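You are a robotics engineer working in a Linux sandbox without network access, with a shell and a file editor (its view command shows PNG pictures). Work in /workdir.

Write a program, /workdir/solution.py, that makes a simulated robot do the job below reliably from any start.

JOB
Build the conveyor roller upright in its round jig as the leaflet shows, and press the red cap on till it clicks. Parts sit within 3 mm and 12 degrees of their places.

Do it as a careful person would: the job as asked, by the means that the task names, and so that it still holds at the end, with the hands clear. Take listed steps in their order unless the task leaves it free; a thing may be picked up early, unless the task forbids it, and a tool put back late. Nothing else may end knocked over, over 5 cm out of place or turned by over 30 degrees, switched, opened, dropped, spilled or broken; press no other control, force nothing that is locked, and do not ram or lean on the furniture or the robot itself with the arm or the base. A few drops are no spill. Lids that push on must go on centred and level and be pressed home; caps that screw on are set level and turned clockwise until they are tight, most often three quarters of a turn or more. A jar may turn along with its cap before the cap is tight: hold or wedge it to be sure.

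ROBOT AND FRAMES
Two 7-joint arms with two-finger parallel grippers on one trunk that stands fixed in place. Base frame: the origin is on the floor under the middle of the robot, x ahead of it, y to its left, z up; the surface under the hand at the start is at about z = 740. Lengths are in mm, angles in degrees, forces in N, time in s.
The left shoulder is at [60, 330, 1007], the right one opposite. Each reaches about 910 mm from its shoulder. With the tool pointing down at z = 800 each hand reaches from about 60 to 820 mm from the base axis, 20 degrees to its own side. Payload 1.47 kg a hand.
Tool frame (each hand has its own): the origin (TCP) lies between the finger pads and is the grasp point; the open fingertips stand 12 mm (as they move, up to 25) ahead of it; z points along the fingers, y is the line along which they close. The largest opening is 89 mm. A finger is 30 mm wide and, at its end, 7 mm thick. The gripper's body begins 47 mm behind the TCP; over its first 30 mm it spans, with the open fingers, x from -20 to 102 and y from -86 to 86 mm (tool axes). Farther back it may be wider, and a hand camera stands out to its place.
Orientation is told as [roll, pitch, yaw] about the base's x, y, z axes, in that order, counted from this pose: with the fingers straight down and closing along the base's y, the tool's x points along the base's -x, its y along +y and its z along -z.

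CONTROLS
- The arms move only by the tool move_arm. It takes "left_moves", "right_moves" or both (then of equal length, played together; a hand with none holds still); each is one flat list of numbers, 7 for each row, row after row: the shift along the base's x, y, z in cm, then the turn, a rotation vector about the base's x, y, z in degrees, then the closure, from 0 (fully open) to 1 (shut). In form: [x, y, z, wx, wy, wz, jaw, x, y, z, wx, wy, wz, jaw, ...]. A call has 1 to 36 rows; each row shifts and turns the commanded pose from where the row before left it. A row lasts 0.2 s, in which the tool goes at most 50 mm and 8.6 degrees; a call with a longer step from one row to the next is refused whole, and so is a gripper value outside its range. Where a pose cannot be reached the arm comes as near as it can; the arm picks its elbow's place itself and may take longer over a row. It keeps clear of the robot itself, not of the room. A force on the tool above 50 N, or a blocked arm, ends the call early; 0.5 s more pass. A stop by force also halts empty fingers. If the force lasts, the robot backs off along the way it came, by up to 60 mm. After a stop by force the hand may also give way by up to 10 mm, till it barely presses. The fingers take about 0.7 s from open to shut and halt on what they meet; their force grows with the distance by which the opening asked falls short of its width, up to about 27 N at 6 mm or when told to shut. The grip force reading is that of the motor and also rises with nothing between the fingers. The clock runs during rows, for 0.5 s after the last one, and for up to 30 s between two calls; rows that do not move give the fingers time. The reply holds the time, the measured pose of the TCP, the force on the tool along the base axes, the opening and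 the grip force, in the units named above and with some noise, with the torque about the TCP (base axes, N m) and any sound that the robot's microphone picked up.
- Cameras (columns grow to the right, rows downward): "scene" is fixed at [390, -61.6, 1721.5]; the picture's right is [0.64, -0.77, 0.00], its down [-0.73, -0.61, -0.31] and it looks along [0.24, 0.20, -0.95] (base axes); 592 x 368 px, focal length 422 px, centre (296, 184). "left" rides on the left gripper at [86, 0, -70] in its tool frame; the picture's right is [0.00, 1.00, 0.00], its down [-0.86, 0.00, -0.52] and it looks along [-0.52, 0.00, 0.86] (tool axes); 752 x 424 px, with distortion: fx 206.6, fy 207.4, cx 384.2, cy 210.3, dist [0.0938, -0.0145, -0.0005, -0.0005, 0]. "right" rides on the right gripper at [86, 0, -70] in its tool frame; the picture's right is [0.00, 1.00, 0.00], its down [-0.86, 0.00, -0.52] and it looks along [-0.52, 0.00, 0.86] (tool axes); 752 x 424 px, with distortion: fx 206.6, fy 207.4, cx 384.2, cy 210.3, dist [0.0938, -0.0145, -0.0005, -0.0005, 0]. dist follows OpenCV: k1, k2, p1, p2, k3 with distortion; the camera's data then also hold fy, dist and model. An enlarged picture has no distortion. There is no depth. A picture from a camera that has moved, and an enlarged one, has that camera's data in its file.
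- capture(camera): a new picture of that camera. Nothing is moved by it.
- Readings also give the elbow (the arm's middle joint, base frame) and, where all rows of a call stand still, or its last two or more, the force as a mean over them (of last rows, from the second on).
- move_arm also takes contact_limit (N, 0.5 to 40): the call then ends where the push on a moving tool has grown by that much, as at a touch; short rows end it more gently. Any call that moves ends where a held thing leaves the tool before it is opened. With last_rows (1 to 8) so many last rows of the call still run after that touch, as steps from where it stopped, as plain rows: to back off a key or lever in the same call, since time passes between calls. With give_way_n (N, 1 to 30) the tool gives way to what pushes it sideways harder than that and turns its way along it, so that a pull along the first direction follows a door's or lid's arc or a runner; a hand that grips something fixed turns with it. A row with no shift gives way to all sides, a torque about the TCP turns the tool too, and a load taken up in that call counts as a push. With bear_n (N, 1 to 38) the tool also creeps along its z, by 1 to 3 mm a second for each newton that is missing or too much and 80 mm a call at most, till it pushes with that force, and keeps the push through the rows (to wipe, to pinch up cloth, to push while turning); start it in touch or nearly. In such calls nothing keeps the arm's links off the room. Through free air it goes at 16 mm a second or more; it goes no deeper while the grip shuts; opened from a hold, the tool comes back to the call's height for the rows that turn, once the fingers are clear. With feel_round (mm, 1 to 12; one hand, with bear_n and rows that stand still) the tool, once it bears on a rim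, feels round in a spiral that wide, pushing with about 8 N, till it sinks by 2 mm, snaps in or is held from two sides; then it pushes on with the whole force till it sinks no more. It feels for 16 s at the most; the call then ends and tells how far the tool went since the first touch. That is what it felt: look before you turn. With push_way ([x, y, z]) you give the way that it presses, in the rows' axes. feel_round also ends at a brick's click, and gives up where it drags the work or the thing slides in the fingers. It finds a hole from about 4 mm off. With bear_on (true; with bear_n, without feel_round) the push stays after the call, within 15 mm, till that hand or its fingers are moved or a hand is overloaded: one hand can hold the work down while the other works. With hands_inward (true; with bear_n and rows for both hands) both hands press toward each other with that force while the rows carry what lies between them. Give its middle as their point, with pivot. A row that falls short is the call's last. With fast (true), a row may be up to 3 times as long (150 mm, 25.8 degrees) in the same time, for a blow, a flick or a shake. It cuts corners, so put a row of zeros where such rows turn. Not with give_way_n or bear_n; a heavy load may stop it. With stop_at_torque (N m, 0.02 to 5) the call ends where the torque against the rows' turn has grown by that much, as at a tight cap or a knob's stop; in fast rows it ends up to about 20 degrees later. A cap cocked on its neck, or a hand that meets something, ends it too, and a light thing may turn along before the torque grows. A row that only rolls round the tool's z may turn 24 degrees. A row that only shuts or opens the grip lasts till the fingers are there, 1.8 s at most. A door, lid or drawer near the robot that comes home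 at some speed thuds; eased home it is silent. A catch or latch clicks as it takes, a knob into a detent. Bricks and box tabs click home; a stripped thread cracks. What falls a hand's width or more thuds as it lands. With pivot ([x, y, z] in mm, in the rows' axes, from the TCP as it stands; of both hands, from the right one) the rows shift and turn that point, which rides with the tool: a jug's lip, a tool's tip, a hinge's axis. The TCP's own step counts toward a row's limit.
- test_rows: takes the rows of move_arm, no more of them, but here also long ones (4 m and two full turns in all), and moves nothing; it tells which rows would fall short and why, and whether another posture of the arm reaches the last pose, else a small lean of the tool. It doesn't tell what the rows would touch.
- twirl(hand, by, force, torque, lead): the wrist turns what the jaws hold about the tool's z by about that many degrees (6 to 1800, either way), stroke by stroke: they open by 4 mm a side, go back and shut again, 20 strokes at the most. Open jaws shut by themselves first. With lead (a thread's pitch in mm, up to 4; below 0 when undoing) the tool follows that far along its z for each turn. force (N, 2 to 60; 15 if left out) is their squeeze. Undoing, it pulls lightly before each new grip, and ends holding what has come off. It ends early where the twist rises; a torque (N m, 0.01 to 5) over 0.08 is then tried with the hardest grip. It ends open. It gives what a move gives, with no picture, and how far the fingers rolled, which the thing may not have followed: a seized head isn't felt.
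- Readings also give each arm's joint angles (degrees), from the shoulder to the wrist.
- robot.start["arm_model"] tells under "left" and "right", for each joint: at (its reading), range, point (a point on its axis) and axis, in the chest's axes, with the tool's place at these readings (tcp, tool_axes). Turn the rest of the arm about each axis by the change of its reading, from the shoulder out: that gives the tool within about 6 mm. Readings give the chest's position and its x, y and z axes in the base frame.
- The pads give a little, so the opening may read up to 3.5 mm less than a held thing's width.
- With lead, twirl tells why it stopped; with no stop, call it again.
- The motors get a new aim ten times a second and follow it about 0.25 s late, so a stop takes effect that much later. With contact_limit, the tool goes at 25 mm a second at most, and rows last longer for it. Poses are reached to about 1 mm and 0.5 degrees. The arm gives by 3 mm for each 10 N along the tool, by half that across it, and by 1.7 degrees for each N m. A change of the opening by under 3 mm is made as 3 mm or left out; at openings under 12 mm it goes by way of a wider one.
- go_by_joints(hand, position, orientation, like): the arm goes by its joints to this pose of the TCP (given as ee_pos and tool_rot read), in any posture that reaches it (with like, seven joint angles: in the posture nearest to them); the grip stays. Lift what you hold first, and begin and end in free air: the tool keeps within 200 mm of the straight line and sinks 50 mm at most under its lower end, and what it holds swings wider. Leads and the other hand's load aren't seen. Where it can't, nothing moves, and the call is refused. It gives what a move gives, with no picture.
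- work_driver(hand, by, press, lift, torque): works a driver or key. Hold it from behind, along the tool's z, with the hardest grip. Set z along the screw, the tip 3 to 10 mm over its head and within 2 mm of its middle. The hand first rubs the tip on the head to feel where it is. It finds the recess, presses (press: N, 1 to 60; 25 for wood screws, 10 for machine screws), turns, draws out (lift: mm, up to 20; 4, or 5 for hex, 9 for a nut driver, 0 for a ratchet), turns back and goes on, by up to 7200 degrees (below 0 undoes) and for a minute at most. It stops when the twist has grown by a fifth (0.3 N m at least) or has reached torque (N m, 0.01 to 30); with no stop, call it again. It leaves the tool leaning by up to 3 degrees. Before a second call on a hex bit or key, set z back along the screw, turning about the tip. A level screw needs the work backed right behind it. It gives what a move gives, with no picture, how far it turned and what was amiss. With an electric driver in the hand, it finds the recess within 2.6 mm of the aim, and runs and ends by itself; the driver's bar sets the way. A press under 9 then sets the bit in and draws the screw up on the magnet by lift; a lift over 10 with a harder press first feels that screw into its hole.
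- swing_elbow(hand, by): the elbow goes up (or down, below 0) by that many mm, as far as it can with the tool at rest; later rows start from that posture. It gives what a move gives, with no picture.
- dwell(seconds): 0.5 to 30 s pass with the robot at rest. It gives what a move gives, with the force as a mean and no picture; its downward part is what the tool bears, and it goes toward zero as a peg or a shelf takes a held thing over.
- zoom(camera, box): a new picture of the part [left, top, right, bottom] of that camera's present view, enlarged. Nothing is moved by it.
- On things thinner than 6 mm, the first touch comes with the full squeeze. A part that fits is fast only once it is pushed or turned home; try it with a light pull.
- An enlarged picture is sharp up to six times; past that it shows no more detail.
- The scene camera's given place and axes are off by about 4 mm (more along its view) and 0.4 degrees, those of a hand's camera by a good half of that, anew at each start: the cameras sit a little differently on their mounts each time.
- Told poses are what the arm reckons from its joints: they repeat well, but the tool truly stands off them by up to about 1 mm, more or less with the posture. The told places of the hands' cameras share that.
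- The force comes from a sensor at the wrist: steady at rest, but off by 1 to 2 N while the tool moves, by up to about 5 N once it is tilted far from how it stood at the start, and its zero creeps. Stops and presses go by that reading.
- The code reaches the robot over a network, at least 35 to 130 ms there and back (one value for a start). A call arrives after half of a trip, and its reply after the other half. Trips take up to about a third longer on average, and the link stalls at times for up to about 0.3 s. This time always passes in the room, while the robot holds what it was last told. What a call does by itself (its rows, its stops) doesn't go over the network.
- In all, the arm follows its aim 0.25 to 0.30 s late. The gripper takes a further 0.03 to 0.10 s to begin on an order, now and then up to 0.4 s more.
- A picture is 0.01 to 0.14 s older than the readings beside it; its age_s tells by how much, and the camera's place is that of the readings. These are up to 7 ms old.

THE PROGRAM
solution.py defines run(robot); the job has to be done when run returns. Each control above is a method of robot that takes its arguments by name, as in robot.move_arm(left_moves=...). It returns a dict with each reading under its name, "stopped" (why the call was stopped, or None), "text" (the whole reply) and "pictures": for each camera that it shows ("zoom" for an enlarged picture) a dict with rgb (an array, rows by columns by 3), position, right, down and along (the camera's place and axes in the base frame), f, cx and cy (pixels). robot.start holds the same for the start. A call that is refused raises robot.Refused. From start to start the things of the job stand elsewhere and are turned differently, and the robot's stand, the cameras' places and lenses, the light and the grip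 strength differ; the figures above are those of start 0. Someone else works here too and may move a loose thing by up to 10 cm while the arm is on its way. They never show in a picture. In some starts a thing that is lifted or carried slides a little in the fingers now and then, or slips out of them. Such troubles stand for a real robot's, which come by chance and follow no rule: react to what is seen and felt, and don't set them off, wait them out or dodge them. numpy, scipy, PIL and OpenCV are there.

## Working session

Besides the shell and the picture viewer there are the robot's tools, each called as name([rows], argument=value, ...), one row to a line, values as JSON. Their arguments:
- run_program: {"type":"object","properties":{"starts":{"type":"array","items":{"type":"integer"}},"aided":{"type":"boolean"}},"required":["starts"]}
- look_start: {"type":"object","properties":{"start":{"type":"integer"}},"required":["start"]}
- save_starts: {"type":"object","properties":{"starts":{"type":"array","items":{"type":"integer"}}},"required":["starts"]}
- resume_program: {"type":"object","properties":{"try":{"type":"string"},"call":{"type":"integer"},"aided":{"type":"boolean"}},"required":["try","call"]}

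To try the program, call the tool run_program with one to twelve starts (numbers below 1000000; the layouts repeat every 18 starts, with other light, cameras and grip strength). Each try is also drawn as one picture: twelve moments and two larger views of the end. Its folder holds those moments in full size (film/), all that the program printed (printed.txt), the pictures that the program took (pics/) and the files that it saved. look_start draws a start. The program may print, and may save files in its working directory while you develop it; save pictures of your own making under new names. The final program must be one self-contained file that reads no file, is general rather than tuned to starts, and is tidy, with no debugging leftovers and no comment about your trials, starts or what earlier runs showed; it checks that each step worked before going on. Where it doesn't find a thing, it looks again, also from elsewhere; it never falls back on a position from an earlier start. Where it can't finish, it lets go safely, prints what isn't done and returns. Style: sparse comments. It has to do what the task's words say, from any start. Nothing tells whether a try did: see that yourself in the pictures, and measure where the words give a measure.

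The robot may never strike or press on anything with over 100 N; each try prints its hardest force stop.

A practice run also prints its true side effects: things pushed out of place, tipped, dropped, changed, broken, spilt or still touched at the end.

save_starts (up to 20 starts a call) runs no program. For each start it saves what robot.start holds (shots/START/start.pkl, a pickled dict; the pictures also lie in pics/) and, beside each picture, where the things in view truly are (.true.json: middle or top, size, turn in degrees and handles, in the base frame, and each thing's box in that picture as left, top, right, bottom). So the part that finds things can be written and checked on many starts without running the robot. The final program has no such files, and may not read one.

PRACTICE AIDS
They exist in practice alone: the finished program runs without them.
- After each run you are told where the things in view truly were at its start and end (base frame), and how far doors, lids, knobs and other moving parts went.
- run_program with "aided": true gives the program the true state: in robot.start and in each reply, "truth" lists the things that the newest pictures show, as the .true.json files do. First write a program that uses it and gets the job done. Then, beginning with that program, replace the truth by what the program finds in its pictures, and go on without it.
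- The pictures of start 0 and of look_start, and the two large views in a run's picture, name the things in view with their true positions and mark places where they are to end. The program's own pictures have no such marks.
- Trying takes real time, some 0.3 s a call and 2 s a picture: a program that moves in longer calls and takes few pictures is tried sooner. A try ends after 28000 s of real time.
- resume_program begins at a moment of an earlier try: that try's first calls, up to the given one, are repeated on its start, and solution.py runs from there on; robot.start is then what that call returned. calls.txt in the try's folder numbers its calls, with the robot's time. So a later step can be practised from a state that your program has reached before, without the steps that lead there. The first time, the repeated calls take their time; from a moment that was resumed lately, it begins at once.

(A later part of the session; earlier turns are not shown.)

```bash
cd /workdir; ls dev runs | head -80; wc -l dev/p*.py; cat dev/p2_arm.py
```

```text
dev:
base.py
c1.py
e1.py
e2.py
e3.py
e4.py
e5.py
e6.py
e7.py
ed.py
final.py
fits.pkl
k1.py
k2.py
lg.sh
lib.py
m1.py
m2.py
mk.sh
mont.py
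mounts.pkl
p1_geom.py
p2_arm.py
p3_view.py
p4_parts.py
p5_bench.py
p6_job.py
rect1.py
show.py
t1.py
t10.py
t11.py
t12.py
t13.py
t14.py
t15.py
t16.py
t17.py
t18.py
t19.py
t2.py
t20.py
t21.py
t22.py
t23.py
t24.py
t25.py
t3.py
t4.py
t5.py
t6.py
t7.py
t8.py
t9.py
tail.py
vis0.py
x1.py

runs:
002_start0
003_start4
004_start0
005_start0
006_start0
007_start0
008_start0
009_start0
010_start0
011_start0
011_start1
011_start4
011_start5
012_start1
012_start2
012_start21
012_start25
012_start4
012_start5
013_start0
   95 dev/p1_geom.py
  200 dev/p2_arm.py
  249 dev/p3_view.py
  260 dev/p4_parts.py
  470 dev/p5_bench.py
  561 dev/p6_job.py
 1835 total

# ---------------------------------------------------------------- arms

class Kinematics:
    def __init__(self, start, side):
        model = start["arm_model"][side]
        chest, axes = np.array(start["chest position"]), np.array(start["chest axes"])
        self.zero = np.array(model["at"])
        self.limits = np.array(model["range"]).T
        self.points = np.array(model["point"]) @ axes + chest
        self.axes = unit(np.array(model["axis"]) @ axes)
        self.tcp = np.array(model["tcp"]) @ axes + chest
        self.tool = (np.array(model["tool_axes"]) @ axes).T
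        self.shoulder = self.points[0]
        to_wrist = (self.points[5] - self.tcp) @ self.tool
        self.hand_length, self.wrist_offset = -to_wrist[2], length(to_wrist[:2])
        self.outward = np.sign(self.shoulder[1] - chest[1])

    def forward(self, joints):
        rot, shift, points, axes = np.eye(3), np.zeros(3), [], []
        for point, axis, change in zip(self.points, self.axes, joints - self.zero):
            points.append(rot @ point + shift)
            axes.append(rot @ axis)
            step = turn(axis * change)
            shift = shift + rot @ (point - step @ point)
            rot = rot @ step
        return rot @ self.tcp + shift, rot @ self.tool, np.array(points), np.array(axes)

    def wrist(self, pos, rot):
        """About where the back of the hand and the wrist, which is set off to its side, are for a pose."""
        back = pos - self.hand_length * rot[:, 2]
        return back, back + self.wrist_offset * rot[:, :2] @ unit((self.shoulder - back) @ rot[:, :2])

    def elbow_out(self, points):
        return self.outward * (points[3, 1] - self.shoulder[1])

    def bulge(self, *postures):
        """How far out the elbow gets on a way through the postures."""
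        return max(self.elbow_out(self.forward(joints)[2])
                   for a, b in zip(postures, postures[1:]) for joints in np.linspace(a, b, 7))

    def solve(self, pos, rot, seed):
        """Joints for a pose, with the elbow up and off the room at the robot's side."""
        joints = np.array(seed, float)
        liking = np.diag([0.0, 0.0, 1.0, 0.0, 0.45, 0.0, 0.0])
        for _ in range(60):
            at, axes_at, points, axes = self.forward(joints)
            miss = np.r_[pos - at, 4 * turn_of(rot @ axes_at.T)]
            pose_rates = np.vstack([np.radians(np.cross(axes, at - points)).T, 4 * axes.T])
            out = max(self.elbow_out(points) + 10, 0.0)
            out_rates = np.zeros(7)
            if out:
                out_rates[:3] = self.outward * np.radians(np.cross(axes, points[3] - points))[:3, 1]
            step = np.linalg.lstsq(np.vstack([20 * pose_rates, liking, 2 * out_rates, np.eye(7)]),
                                   np.r_[20 * miss, -liking @ joints, -2 * out, np.zeros(7)], rcond=None)[0]
            step *= min(1.0, 15 / max(np.abs(step).max(), 1e-9))
            joints = np.clip(joints + step, self.limits[0] + 6, self.limits[1] - 6)
            if np.abs(step).max() < 0.2:
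                break
        stretch = length(points[5] - points[0])
        if length(miss) > 1.5 or self.elbow_out(points) > 25 or stretch > 644:
            return None
        return joints, length(liking @ joints) + max(stretch - 620, 0)

    def follow(self, joints, pos, rot):
        """The joints after a straight move, made with the least motion as the robot does it."""
        for _ in range(60):
            at, axes_at, points, axes = self.forward(joints)
            miss = np.r_[pos - at, 4 * turn_of(rot @ axes_at.T)]
            if length(miss) < 0.1:
                return joints
            rates = np.vstack([np.radians(np.cross(axes, at - points)).T, 4 * axes.T])
            step = np.linalg.lstsq(rates, miss * min(1.0, 12 / length(miss)), rcond=None)[0]
            joints = np.clip(joints + np.clip(step, -10, 10), self.limits[0] + 3, self.limits[1] - 3)
        return None

    def posture(self, pos, rot):
        bearing = azimuth_of(pos - self.shoulder)
        twist = wrap(bearing - azimuth_of(np.cross(UP, rot[:, 1])))
        lean = np.degrees(np.arcsin(rot[:, 2] @ heading(bearing)))
        side = -self.outward
        found = [self.solve(pos, rot, [side * bearing, 25, 0, 105, roll, 55 - lean, side * twist - roll])
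                 for roll in (0, 60, -60)]
        return min((f for f in found if f), key=lambda f: f[1], default=(None, np.inf))


class Arm:
    def __init__(self, robot, side):
        self.robot, self.side = robot, side
        self.kinematics = Kinematics(robot.start, side)
        self.lens = robot.start["pictures"][side]
        self.mount = np.zeros(3)
        self.opening, self.unloaded = FULL_OPENING, 0.0
        self.parked = self.clicked = False
        self.note(robot.start)
        self.aim, self.aim_rot = self.pos, self.rot

    def note(self, reply):
        def reading(name):
            return np.array(reply[f"{self.side}_{name}"], float)
        self.pos = reading("ee_pos")
        self.rot = Rotation.from_euler("xyz", reading("tool_rot"), degrees=True).as_matrix() @ TOOL_AT_REST
        self.force = reading("mean force" if f"{self.side}_mean force" in reply else "force")
        self.width = float(reading("grip_width"))
        self.joints = reading("joint angles")
        self.stopped = reply["stopped"]
        self.clicked |= bool(re.search(r"heard:.*(snap|click)", reply["text"]))

    def move(self, pos=None, rot=None, opening=None, step=40.0, rest=0, **options):
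        """A straight move. Returns False if it was stopped on the way."""
        pos = self.aim if pos is None else np.asarray(pos, float)
        rot = self.aim_rot if rot is None else rot
        self.opening = self.opening if opening is None else min(opening, FULL_OPENING)
        closure = 1 - self.opening / FULL_OPENING
        start, shift, spin = self.aim, pos - self.aim, turn_of(rot @ self.aim_rot.T)
        count = int(max(1, np.ceil(length(shift) / step), np.ceil(length(spin) / min(7.0, step))))
        rows = [[*shift / count / 10, *spin / count, closure]] * count + [[0] * 6 + [closure]] * rest
        self.aim, self.aim_rot = pos, rot
        for first in range(0, len(rows), 36):
            flat = [float(v) for row in rows[first:first + 36] for v in row]
            self.note(self.robot.move_arm(**{f"{self.side}_moves": flat}, **options))
            if self.stopped:
                if length(spin) > 1 or length(shift) < 1:
                    self.aim, self.aim_rot = self.pos, self.rot
                else:
                    self.aim = start + unit(shift) * ((self.pos - start) @ unit(shift))
                return False
        return True

    def go(self, pos=None, rot=None, **options):
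        """A straight move that is meant to touch nothing."""
        if not self.move(pos, rot, **options):
            raise Setback(f"the {self.side} hand was stopped: {self.stopped}")

    def shift(self, by, **options):
        return self.move(self.aim + by, **options)

    def press_down(self, force, rows=6):
        """Bears straight down with a force. Returns how far the hand sank."""
        before = self.pos[2]
        self.move(rest=rows - 1, bear_n=float(np.clip(force + self.unloaded, 1, 38)), push_way=[0, 0, -1])
        self.aim = self.pos
        return before - self.pos[2]

    def settle(self, pos, rot=None, within=0.5):
        """Moves to pos and takes out what the joints' friction leaves."""
        self.go(pos, rot, step=20, rest=2)
        for _ in range(4):
            if length((pos - self.pos)[:2]) < within:
                break
            self.go(self.aim + 0.7 * (pos - self.pos), rest=2)
        self.unloaded = self.force[2]

    def travel(self, pos, rot, toward=None):
        """A move by the joints through free air, into a posture that suits going straight on to `toward`."""
        joints, _ = self.kinematics.posture(pos if toward is None else toward, rot)
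        if joints is not None:
            joints = self.kinematics.follow(joints, pos, rot)
        if joints is None:
            raise Setback(f"the {self.side} arm does not reach {np.round(pos)}")
        self.parked = False
        rolled = np.where([1, 0, 1, 0, 1, 0, 1], joints, self.joints)
        if self.kinematics.bulge(self.joints, joints) > max(85, self.kinematics.bulge(self.joints, rolled, joints) + 5):
            self.swing_by(rolled, pos)
        if not self.try_swing(pos, rot, joints):
            for between in np.linspace(self.joints, joints, 4)[1:3]:
                self.swing_by(between, pos)
            if not self.try_swing(pos, rot, joints):
                raise Setback(f"the {self.side} arm finds no way to {np.round(pos)}")

    def swing_by(self, joints, goal):
        at, axes, _, _ = self.kinematics.forward(joints)
        at[2] = max(at[2], min(goal[2], self.pos[2]))
        self.try_swing(at, axes, joints)

    def try_swing(self, pos, rot, joints):
        angles = Rotation.from_matrix(rot @ TOOL_AT_REST).as_euler("xyz", degrees=True)
        try:
            self.note(self.robot.go_by_joints(hand=self.side, position=pos.tolist(), orientation=angles.tolist(),
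                                              like=joints.tolist()))
        except self.robot.Refused:
            return False
        self.aim, self.aim_rot = (self.pos, self.rot) if self.stopped else (pos, rot)
        if self.stopped:
            raise Setback(f"the {self.side} arm was stopped: {self.stopped}")
        return True

    def look(self, point, zoom):
        """An enlarged picture round a point."""
        x, y, depth = CAMERA_AXES @ ((point - self.pos) @ self.rot - CAMERA_PLACE - self.mount)
        square = (x * x + y * y) / depth ** 2
        bend = 1 + np.dot(self.lens.get("dist", [0, 0])[:2], [square, square ** 2])
        middle = np.array([self.lens["cx"], self.lens["cy"]]) + self.lens["f"] * bend * np.array([x, y]) / depth
        size = np.array(self.lens["rgb"].shape[1::-1], float)
        half = size / 2 / zoom
        middle = np.clip(middle, half + 0.01, size - half - 0.01)
        picture = self.robot.zoom(camera=self.side, box=np.r_[middle - half, middle + half].tolist())["pictures"]["zoom"]
        rot = np.column_stack([picture["right"], picture["down"], picture["along"]]) @ CAMERA_AXES
        return View(picture, self.pos + rot @ (CAMERA_PLACE + self.mount), (self.pos, rot, self.width))
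```

```bash
cd /workdir; cat dev/p6_job.py
```

```text
# ---------------------------------------------------------------- the job

class Job:
    def __init__(self, robot):
        self.robot = robot
        self.arms = [Arm(robot, side) for side in ("left", "right")]
        self.bench = Bench()
        self.planner = Planner(self.bench)
        self.load = self.overview = None
        self.surveys = 0

    # ---- getting about

    def hang(self, rot):
        """How far the held part reaches below the TCP."""
        if not self.load:
            return 0.0
        _, part, held = self.load
        return -part.rims(held.carried(np.zeros(3), rot))[:, 2].min()

    def rise(self, arm):
        high = self.planner.over(arm, arm.aim, arm.aim_rot, self.hang(arm.aim_rot))
        if high[2] > arm.aim[2] + 1:
            straight = HOVER
            if self.bench.tip and length((arm.aim - self.bench.boss)[:2]) < 35:
                straight = max(HOVER, self.bench.tip.middle[2] + 45 - arm.aim[2])
            arm.go(arm.aim + min(straight, high[2] - arm.aim[2]) * UP, step=15)
            arm.go(high, step=30)

    def park(self, arm):
        if not arm.parked:
            self.rise(arm)
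            arm.travel(*park_pose(arm))
            arm.parked = True

    def come_over(self, arm, pos, rot):
        for other in self.arms:
            if other is not arm:
                self.park(other)
        self.rise(arm)
        arm.travel(self.planner.over(arm, pos, rot, self.hang(rot)), rot, toward=pos)

    def carry(self, pos, rot, goal):
        """Takes the held part to a pose, by a short and low way if there is one."""
        arm, part, held = self.load
        climb = max(pos[2] - arm.aim[2], 0) * UP
        ways = [[], [(arm.aim + climb / 2, arm.aim_rot)], [(arm.aim + climb, arm.aim_rot)],
                [(arm.aim + climb + 45 * UP, arm.aim_rot), (pos + 45 * UP, rot)]]
        for waypoints in ways:
            if self.planner.passable(arm, part, held, waypoints + [(pos, rot)], goal):
                for waypoint in waypoints:
                    arm.go(*waypoint)
                break
        else:
            self.come_over(arm, pos, rot)
        arm.go(pos, rot, rest=2)

    def feel_down(self, arm, by, step, force=4):
        """Lowers the hand. Returns False if it met something."""
        return arm.shift(-by * UP, step=step, contact_limit=force)

    # ---- looking

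    def look_from(self, arm, eye, rot, point, zoom):
        self.come_over(arm, eye - rot @ CAMERA_PLACE, rot)
        arm.go(opening=FULL_OPENING, rest=2)
        return arm.look(point, zoom)

    def get_ready(self):
        for arm in self.arms:
            self.park(arm)
            arm.go(opening=FULL_OPENING, rest=1)
        self.bench.find_board([arm.look(np.array([600.0, 0.0, self.bench.top]), 1.1) for arm in self.arms])
        for arm in self.arms:
            self.calibrate(arm)
        self.survey()

    def calibrate(self, arm):
        """Finds where the hand's camera truly sits, by the fingers' outline against the board."""
        found = []
        for ahead, aside in ((-20, 170), (20, 90), (-10, 230), (30, 30)):
            arm.mount = np.zeros(3)
            rot = leaning(0)
            eye = self.bench.middle + [ahead, aside * arm.kinematics.outward, 340]
            view = self.look_from(arm, eye, rot, eye - rot @ (CAMERA_PLACE - [0, 0, 5]), 2.6)
            (pos, rot, opening), view.hand = view.hand, None
            guesses = [Pose(pos + deeper * view.axes[2] + lower * view.axes[1], rot)
                       for deeper in (-7, 0, 7) for lower in (-5, 0, 5)]
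            pads = best_fit([view], Pads(opening), guesses, [2, 2, 2, 0, 0, 0], blurs=(1, 0.5, 0.2), trust=0.001)
            found.append(pads.inside(pos, rot))
            if pads.match > 0.68:
                break
        if best_of(*found).match < 0.45:
            raise Setback(f"the {arm.side} camera does not see its fingers well")
        arm.mount = -best_of(*found).middle

    def survey(self):
        """Looks over the whole board, each time from somewhere else."""
        bench = self.bench
        ahead, aside, height = ((-110, 170, 450), (-40, 110, 420), (-130, 250, 470), (-70, 210, 380))[self.surveys % 4]
        self.surveys += 1
        views = []
        for arm in self.arms:
            side = arm.kinematics.outward
            eye = bench.middle + [ahead, aside * side, height]
            views.append(self.look_from(arm, eye, leaning(0, 23), bench.middle + [-15, 170 * side, 0], height / 250))
        jig = bench.find_jig(views)
        if bench.jig is None:
            self.gauge_jig(jig)
        elif length((jig.middle - bench.jig.middle)[:2]) > 8:
            known = bench.jig
            bench.place_jig(jig)
            try:
                self.measure_jig(self.look_at_stack())
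            except Setback:
                bench.place_jig(known)
        bench.find_board(views)
        bench.take_stock(views)

    def look_at_stack(self, aside=0):
        bench = self.bench
        back, height = (30, 230) if bench.tip is None else (180, 335)
        options = []
        for arm in self.arms:
            azimuth = azimuth_of(bench.boss - arm.kinematics.shoulder) + aside * arm.kinematics.outward
            eye, rot = bench.boss - back * heading(azimuth) + height * UP, leaning(azimuth)
            options.append((self.planner.strain(arm, eye - rot @ CAMERA_PLACE, rot) + 40 * arm.parked, eye, rot, arm))
        _, eye, rot, arm = min(options, key=lambda option: option[0])
        return self.look_from(arm, eye, rot, bench.boss + (-10 if bench.tip is None else 70) * UP, 3.6)

    def gauge_jig(self, rough):
        """Measures the jig from right above, and by its size in the picture the height of the board."""
        bench = self.bench
        bench.jig = rough
        try:
            view = self.look_at_stack()
        finally:
            bench.jig = None
        guesses = [Pose(view.onto(view.project(rough.middle), rough.middle[2] + rise)) for rise in range(-16, 17, 8)]
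        jig = best_fit([view], JIG.shape, guesses, [5, 5, 3, 0, 0, 0], blurs=(2.5, 1.2, 0.6, 0.3))
        jig = fit_closely([view], JIG.shape, jig, [1, 1, 4, 0, 0, 0])
        if jig.match < 0.55:
            raise Setback("the jig is not seen well")
        bench.jig, bench.top = jig, jig.middle[2] - JIG.height / 2

    def measure_jig(self, view):
        bench = self.bench
        shape = JIG_BASE if bench.tip else JIG.shape
        jig = best_of(*(fit_closely([view], shape, bench.jig, [aside, aside, 0, 0, 0, 0]) for aside in (3, 0.8)))
        if jig.match < 0.3:
            raise Setback("the jig is not where it was")
        if not bench.tip or length(jig.middle - bench.jig.middle) > 2:
            bench.place_jig(jig)

    def measure_tip(self, view, free, spread, needed):
        """Measures where the shaft's tip is and how its flats are turned. Returns whether it was seen well."""
        bench = self.bench
        shape = shaft_top(free)
        guess = Pose(np.r_[bench.tip.middle[:2], bench.boss[2] + SHAFT.height - BOTTOM_PIN], bench.tip.rot)
        tip = fit_closely([view], replace(shape, hexagons=(), prism=()), guess, [spread, spread, 0, 0, 0, 0])
        if shape.hexagons:
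            turned = [Pose(tip.middle, tip.rot @ turn(UP * angle)) for angle in range(-30, 30, 3)]
            tip = max(turned, key=lambda pose: match_of([view], shape, pose, 0.2))
            tip = fit([view], shape, tip, [0.2, 0.2, 0.3, 0, 0, 2], blurs=(0.2, 0.1))
        if tip.match > needed:
            bench.tip = tip
        return tip.match > needed

    def inspect(self, part):
        """The part's pose if it is in the jig or on the shaft."""
        for aside in (0, 25):
            view = self.look_at_stack(aside)
            self.measure_jig(view)
            pose = self.bench.find_standing_shaft(view) if part is SHAFT else self.bench.find_on_shaft(view, part)
            if pose:
                return pose
        return None

    def locate(self, arm, part, expected):
        """Finds the part from high above, near where it was seen last."""
        bench = self.bench
        arm.go(opening=FULL_OPENING, rest=2)
        self.overview = view = arm.look(expected.middle, 2.6 if part is SHAFT else 3)
        if part is SHAFT:
            pose = right_way_round([view], [fit_lying_shaft([view], way) for way in (expected, flipped(expected))])
            pose = best_of(pose, *find_lying_shaft(view, bench.top, 2))
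            pose = pose if pose.match > 0.28 else None
        else:
            pixels = [pixel for _, pixel in bench.candidates(view, part)]
            pixels.sort(key=lambda pixel: length(pixel - view.project(expected.middle)))
            pose = recognise(view, part, pixels[:4], bench.top)
            if pose and (pose.match < part.sure or tilt_of(pose.axis) > 6):
                view = arm.look(pose.middle, 6 if part.width < 30 else 4.5)
                pose = recognise(view, part, [view.project(pose.middle)], bench.top)
        if pose is None:
            bench.mistaken.append((part, expected.middle))
            raise Setback(f"the {part.name} is not where it was seen")
        pose = bench.at_rest(view, part, pose, 6)
        bench.update(expected, part, pose)
        return pose

    def refine(self, arm, part, pose):
        """The part's pose from close above."""
        view = arm.look(pose.middle, 2.4 if part is SHAFT else 4)
        if part is SHAFT:
            pose = triangulate_shaft(self.overview, view, pose, self.bench.floor(pose.middle))
        else:
            pose = fit_part([view], part, pose, 1.5, 3)
        if pose.match < 0.65 * part.sure:
            raise Setback(f"the {part.name} is no longer under the hand")
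        return self.bench.at_rest(view, part, pose, 3.5)

    def holds(self):
        arm, part, held = self.load
        return abs(arm.width - part.span(held) + 0.7) < 3

    def look_in_hand(self):
        """Measures how the part sits between the fingers. Returns the picture."""
        arm, part, held = self.load
        if not self.holds():
            raise Setback(f"the {part.name} is not between the fingers")
        point, zoom = (held.at(35), 1.3) if part is SHAFT else (held.middle, 4 if part.width > 30 else 6)
        view = arm.look(arm.pos + arm.rot @ point, zoom)
        expected = held.carried(*view.hand[:2])
        pose = fit_held(view, part, expected)
        if not part.reversible:
            poses = pose, fit_held(view, part, replace(flipped(expected), match=0.0))
            pose = right_way_round([view], poses) if part is SHAFT else best_of(*poses)
        if pose.match < 0.55 * part.sure:
            raise Setback(f"the {part.name} sits badly between the fingers")
        self.load = arm, part, right_way_up(part, pose.inside(*view.hand[:2]))
        return view

    # ---- picking up and putting down

    def approach(self, part, pose):
        """Brings a hand over a loose part. Returns its pose and a grip, if there is one."""
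        planner = self.planner
        first = part is not SHAFT and planner.plan(self.arms, part, pose) or planner.lookout(self.arms, pose.middle)
        if first is None:
            self.bench.mistaken.append((part, pose.middle))
            raise Setback(f"the {part.name} is out of reach")
        self.come_over(first.arm, first.pos, first.rot)
        pose = self.locate(first.arm, part, pose)
        grip = planner.plan(self.arms, part, pose)
        if grip and (grip.arm is not first.arm or length(grip.pos - first.pos) > 10 or length(grip.rot - first.rot) > 0.05):
            self.come_over(grip.arm, grip.pos, grip.rot)
        return pose, grip

    def pick(self, part, expected, grip, lift=HOVER):
        """Takes the part from under the hand. Returns the pose that it had."""
        bench, arm = self.bench, grip.arm
        arm.go(opening=FULL_OPENING)
        arm.go(grip.pos + HOVER * UP, grip.rot, step=30, rest=2)
        pose = self.refine(arm, part, expected)
        span = part.span(grip.holding(part, expected))
        if abs(pose.axis[2]) < 0.7:
            spin = turn(UP * wrap(azimuth_of(pose.axis) - azimuth_of(expected.axis), 180))
            grip.pos, grip.rot = expected.middle + spin @ (grip.pos - expected.middle), spin @ grip.rot
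        grip.pos = grip.pos + pose.middle - expected.middle
        grip.pos = grip.pos + max(0, SKIM - self.planner.floor_gap(arm, grip.pos, grip.rot, span - 1.5)) * UP
        if part is SHAFT and not bench.posts and pose.middle[2] > bench.top + 14:
            bench.posts = [[*pose.at(h)[:2], 13, pose.middle[2] + 1] for h in (-37.5, 32.5)]
        arm.go(opening=grip.opening)
        arm.settle(grip.pos + HOVER * UP, grip.rot, 0.8)
        self.reach_down(grip, part, span)
        held = replace(grip, pos=arm.pos, rot=arm.rot).holding(part, pose)
        bench.update(expected)
        self.load = arm, part, held
        arm.move(opening=0, rest=2)
        if not self.holds():
            raise Setback(f"the fingers missed the {part.name}")
        arm.go(arm.aim + lift * UP, step=12, rest=2)
        return pose

    def reach_down(self, grip, part, span):
        """Lowers the open fingers round the part, as far as the surface under it lets them."""
        arm, bench = grip.arm, self.bench
        gap, gap_shut = (self.planner.floor_gap(arm, grip.pos, grip.rot, w) for w in (grip.opening, span - 1.5))
        beyond = gap + 3 if gap_shut < 4 else 0
        if not (self.feel_down(arm, HOVER - 6, 4) and self.feel_down(arm, 6 + beyond, 1, 3)):
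            touched = arm.pos[2] - (grip.pos[2] - gap)
            if touched > gap + 3:
                raise Setback(f"the fingers met something beside the {part.name}")
            if beyond and abs(touched) < 3 and bench.off_board(grip.pos) < -25:
                bench.set_top(bench.top + touched / 2)
            arm.go(arm.aim + (gap - gap_shut + 1) * UP)
        arm.go(rest=2)

    def let_go(self, opening):
        arm, self.load = self.load[0], None
        arm.go(opening=opening, rest=1)

    def put_aside(self):
        arm, part, held = self.load
        way = self.planner.way_down(arm, self.arms, part, held)
        self.carry(way.pos + 35 * UP, way.rot, way.pos)
        if self.feel_down(arm, 25, 3):
            self.feel_down(arm, 12, 1)
        self.let_go(way.opening)
        pose = held.carried(arm.pos, arm.rot)
        standing = abs(pose.axis[2]) > 0.7
        pose.middle[2] = self.bench.top + (part.height if standing else part.width) / 2
        pose.rot = pose.rot if standing else lying(azimuth_of(pose.axis))
        self.bench.update(None, part, pose)
        self.rise(arm)
        return pose

    def make_room(self, part, pose):
        """Moves the nearest loose neighbour of a part that no hand can get at."""
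        for kind, other in sorted(self.bench.loose, key=lambda entry: length(entry[1].middle - pose.middle))[1:]:
            if length(other.middle - pose.middle) < 130 and self.planner.plan(self.arms, kind, other):
                return self.shift_aside(kind, other)
        raise Setback(f"no hand can get at the {part.name}")

    def shift_aside(self, part, pose):
        pose, grip = self.approach(part, pose)
        if grip is None:
            raise Setback(f"no hand can get at the {part.name}")
        self.pick(part, pose, grip)
        self.put_aside()

    def fetch(self, part):
        """Ends with the part held so that it can go into the stack, after setting it down elsewhere if need be."""
        poses = [pose for kind, pose in self.bench.loose if kind is part]
        if not poses:
            raise Setback(f"the {part.name} is not in sight")
        pose = min(poses, key=lambda p: length(p.middle - self.bench.boss) + 400 * self.bench.doubts(part, p))
        for _ in range(4):
            pose, grip = self.approach(part, pose)
            if grip is None:
                self.make_room(part, pose)
                continue
            way = None if propped(part, self.pick(part, pose, grip)) else self.way_on()
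            if way:
                return way
            pose = self.put_aside()
        raise Setback(f"the {part.name} cannot be held the right way")

    def take_off(self, part, pose):
        """Lifts a part that is stuck on the shaft off it."""
        grip = self.planner.confirmed(self.planner.grips(self.arms, part, pose))
        if grip is None:
            raise Setback(f"no hand can get at the {part.name} on the shaft")
        self.come_over(grip.arm, grip.pos, grip.rot)
        self.pick(part, pose, grip, self.bench.tip.middle[2] + 10 - pose.at(-part.height / 2)[2])
        way = self.way_on()
        if way is None:
            raise Setback(f"the {part.name} is held the wrong way")
        return way

    def way_on(self):
        arm, part, held = self.load
        if next(self.planner.ways_on(arm, part, held), None) is None:
            return None
        self.look_in_hand()
        return self.planner.confirmed(self.planner.ways_on(*self.load))

    def clear_the_way(self):
        """Moves the parts that the stack would later bar the way to."""
        for part, pose in list(self.bench.loose):
            if part is not SHAFT and length((pose.middle - self.bench.boss)[:2]) < 200:
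                grips = self.planner.grips(self.arms, part, pose, built=ORDER)
                if not grips or grips[0].cost > 130:
                    self.shift_aside(part, pose)

    # ---- building

    def stand_shaft(self, way):
        bench, arm = self.bench, way.arm
        ahead = unit(way.rot[:, 2] * [1, 1, 0])
        inward = np.cross(UP, ahead) * np.sign(np.cross(UP, ahead) @ (arm.kinematics.shoulder - way.pos) + 1e-6)
        self.carry(way.pos + (BOTTOM_PIN + 25) * UP - 35 * ahead + 100 * inward, way.rot, way.pos)
        self.measure_jig(arm.look(bench.boss, 4))
        self.look_in_hand()
        for offset in ((0, 0), (2, 0), (-2, 0), (0, 2), (0, -2), (4, 0), (-4, 0)):
            held = self.load[2]
            if not 38 < upright_lean(held.axis) < 100:
                break
            rot = turn_between(way.rot @ held.axis, UP) @ way.rot
            aim = bench.boss + offset[0] * ahead + offset[1] * inward
            arm.settle(aim + 12 * UP - rot @ held.at(-SHAFT.height / 2), rot)
            if self.feel_down(arm, 12 + BOTTOM_PIN + 6, 1.4):
                arm.go(arm.aim + 45 * UP, step=10)
                raise Setback("the shaft missed the jig")
            for _ in range(4):
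                if arm.press_down(6) < 2:
                    break
            self.look_in_hand()
            off = self.foot() - bench.boss
            if abs(off[2] + BOTTOM_PIN) < 6 and length(off[:2]) < 7:
                bench.tip = Pose(bench.boss + (SHAFT.height - BOTTOM_PIN) * UP)
                self.let_go(way.opening + 10)
                arm.go(arm.aim - 45 * ahead, step=15)
                return
            arm.go(arm.aim + (10 - off[2]) * UP, step=10, rest=2)
        raise Setback("the shaft does not go into the jig")

    def foot(self):
        """The middle of the held part's lower end."""
        arm, part, held = self.load
        return held.carried(arm.pos, arm.rot).at(-part.height / 2)

    def line_up(self, rot):
        """Brings the held part's bore right over the shaft's tip. Returns the tool axes."""
        arm, part, held = self.load
        tip = self.bench.tip
        rot = turn_between(rot @ held.axis, UP) @ rot
        if part.six_sided:
            rot = turn(UP * wrap(azimuth_of(tip.rot[:, 0]) - azimuth_of(rot @ held.rot[:, 0]), 60)) @ rot
        arm.settle(tip.middle + 6 * UP - rot @ held.at(-part.height / 2), rot, 0.4)
        return rot

    def thread(self, way):
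        bench = self.bench
        arm, part, held = self.load
        ahead = unit(way.rot[:, 2] * [1, 1, 0])
        lowest = (way.pos + way.rot @ held.middle)[2] - part.height / 2
        sight = way.rot @ (held.at(part.height / 2) - CAMERA_PLACE) + part.width / 2 * ahead
        back = part.width / 2 + max(16, (part.height + (40 if part.six_sided else 18)) * (sight @ ahead) / -sight[2])
        self.carry(way.pos + (bench.tip.middle[2] + 10 - lowest) * UP - back * ahead, way.rot, way.pos)
        for _ in range(3):
            self.look_in_hand()
            if not 30 < upright_lean(self.load[2].axis) < 97:
                raise Setback(f"the {part.name} has swivelled between the fingers")
            if not self.measure_tip(arm.look(bench.tip.at(-15), 6), bench.tip.middle[2] - bench.seat, 1.5, 0.2):
                raise Setback("the shaft's tip is not where it was")
            rot = self.line_up(way.rot)
            if part.six_sided and abs(upright_lean(self.load[2].axis) - LEAN) < 4:
                self.measure_tip(self.look_in_hand(), bench.tip.middle[2] - bench.seat, 0.6, 0.45)
                self.line_up(rot)
            if self.slide_down(lowest):
                self.let_go(way.opening)
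                arm.go(arm.aim + 1.5 * UP - (part.width / 2 + 32) * ahead, step=15)
                return
            arm.go(arm.aim + (bench.tip.middle[2] + 10 - self.foot()[2]) * UP, step=6)
            arm.go(arm.aim - back * ahead, rest=2)
        raise Setback(f"the {part.name} does not go down the shaft")

    def slide_down(self, lowest):
        """Lowers the held part along the shaft. Returns whether it got far enough to be let go."""
        (arm, part, _), bench = self.load, self.bench
        tip = bench.tip.middle[2]
        end = lowest - (2 if lowest < bench.seat + 1 else 0)
        enough = tip - (TOP_PIN + 5 if part.six_sided else 3 if part is CAP else 9)
        for twist in (15, -30, 45, 0) if part.six_sided else (0,):
            for z, step in ((tip - TOP_PIN - 5, 1.4), (lowest + 4, 4), (end, 1)):
                z, foot = max(z, end), self.foot()[2]
                if z < foot - 0.3:
                    free = arm.move(arm.aim + bench.on_shaft(z) - bench.on_shaft(foot), step=step, contact_limit=5)
                    if not free and (self.foot()[2] < lowest + 8 or not self.holds() or arm.press_down(5, 3) < 2):
                        break
            if not self.holds():
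                raise Setback(f"the {part.name} left the fingers")
            if self.foot()[2] < max(enough, lowest + 3):
                return True
            if not twist or self.foot()[2] > tip - 15:
                break
            axis, third = bench.on_shaft(arm.aim[2]), turn(UP * twist / 3)
            arm.go(arm.aim + 4 * UP)
            for _ in range(3):
                arm.go(axis + third @ (arm.aim - axis), third @ arm.aim_rot)
        return False

    def press_cap(self, cap):
        """Presses on the cap with the shut fingers, harder and harder, till it clicks."""
        bench, planner = self.bench, self.planner
        top = bench.on_shaft(cap.at(CAP.height / 2)[2])
        options = []
        for arm in self.arms:
            for lean in (12, 20, 30, 40, 50):
                for azimuth in range(-90, 91, 15):
                    rot = leaning(azimuth, lean)
                    pos = top - rot @ finger_corner(0)
                    options.append(Reach(arm, pos, rot, 0, planner.strain(arm, pos, rot) + 2 * lean + 30 * arm.parked))
        way = planner.confirmed(options)
        if way is None:
            raise Setback("no hand can get at the cap's top")
        arm = way.arm
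        self.come_over(arm, way.pos, way.rot)
        arm.go(opening=0, rest=1)
        arm.settle(way.pos + 8 * UP)
        self.feel_down(arm, 16, 1, 3)
        for force in (14, 26, 38):
            arm.press_down(force, 11)
            if self.clicked():
                break
        arm.shift(25 * UP, step=5)
        if not self.clicked():
            raise Setback("the cap has not clicked")

    def clicked(self):
        return any(arm.clicked for arm in self.arms)

    def add(self, part, again):
        bench = self.bench
        pose = self.inspect(part) if again else None
        if pose is None or bench.stuck(part, pose):
            way = self.take_off(part, pose) if pose else self.fetch(part)
            for arm in self.arms:
                arm.clicked = False
            self.stand_shaft(way) if part is SHAFT else self.thread(way)
            pose = self.inspect(part)
        if pose is None or bench.stuck(part, pose):
            raise Setback(f"the {part.name} is not in its place")
        if part is CAP:
            self.press_cap(pose)
            if self.inspect(part) is None:
                raise Setback("the cap came off")
        bench.count_in(part)

    def free_hands(self):
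        if self.load:
            arm, part, _ = self.load
            if self.holds():
                self.put_aside()
            else:
                self.let_go(max(part.width, arm.width) + 14)
        for arm in self.arms:
            if not arm.parked:
                self.rise(arm)

    def persist(self, step, tries):
        """Tries a step till it works. After a setback the hands are freed and the bench is looked over."""
        for attempt in range(tries):
            try:
                if attempt:
                    self.free_hands()
                    if self.bench.jig:
                        self.survey()
                return step(attempt > 0)
            except Exception as trouble:
                print(f"Setback: {trouble}.")
        raise GiveUp

    def build(self):
        self.persist(lambda again: self.get_ready(), 3)
        try:
            self.persist(lambda again: self.clear_the_way(), 3)
        except GiveUp:
            self.persist(lambda again: self.free_hands(), 3)
        for part in ORDER:
            self.persist(lambda again: self.add(part, again), 10)

    def withdraw(self):
        for step in (self.free_hands, *(lambda arm=arm: self.park(arm) for arm in self.arms)):
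            try:
                step()
            except Exception as trouble:
                print(f"Setback: {trouble}.")


def run(robot):
    job = Job(robot)
    try:
        job.build()
    except GiveUp:
        print("Not done: " + ", ".join(part.name for part in ORDER[len(job.bench.built):]) + ".")
    job.withdraw()
```

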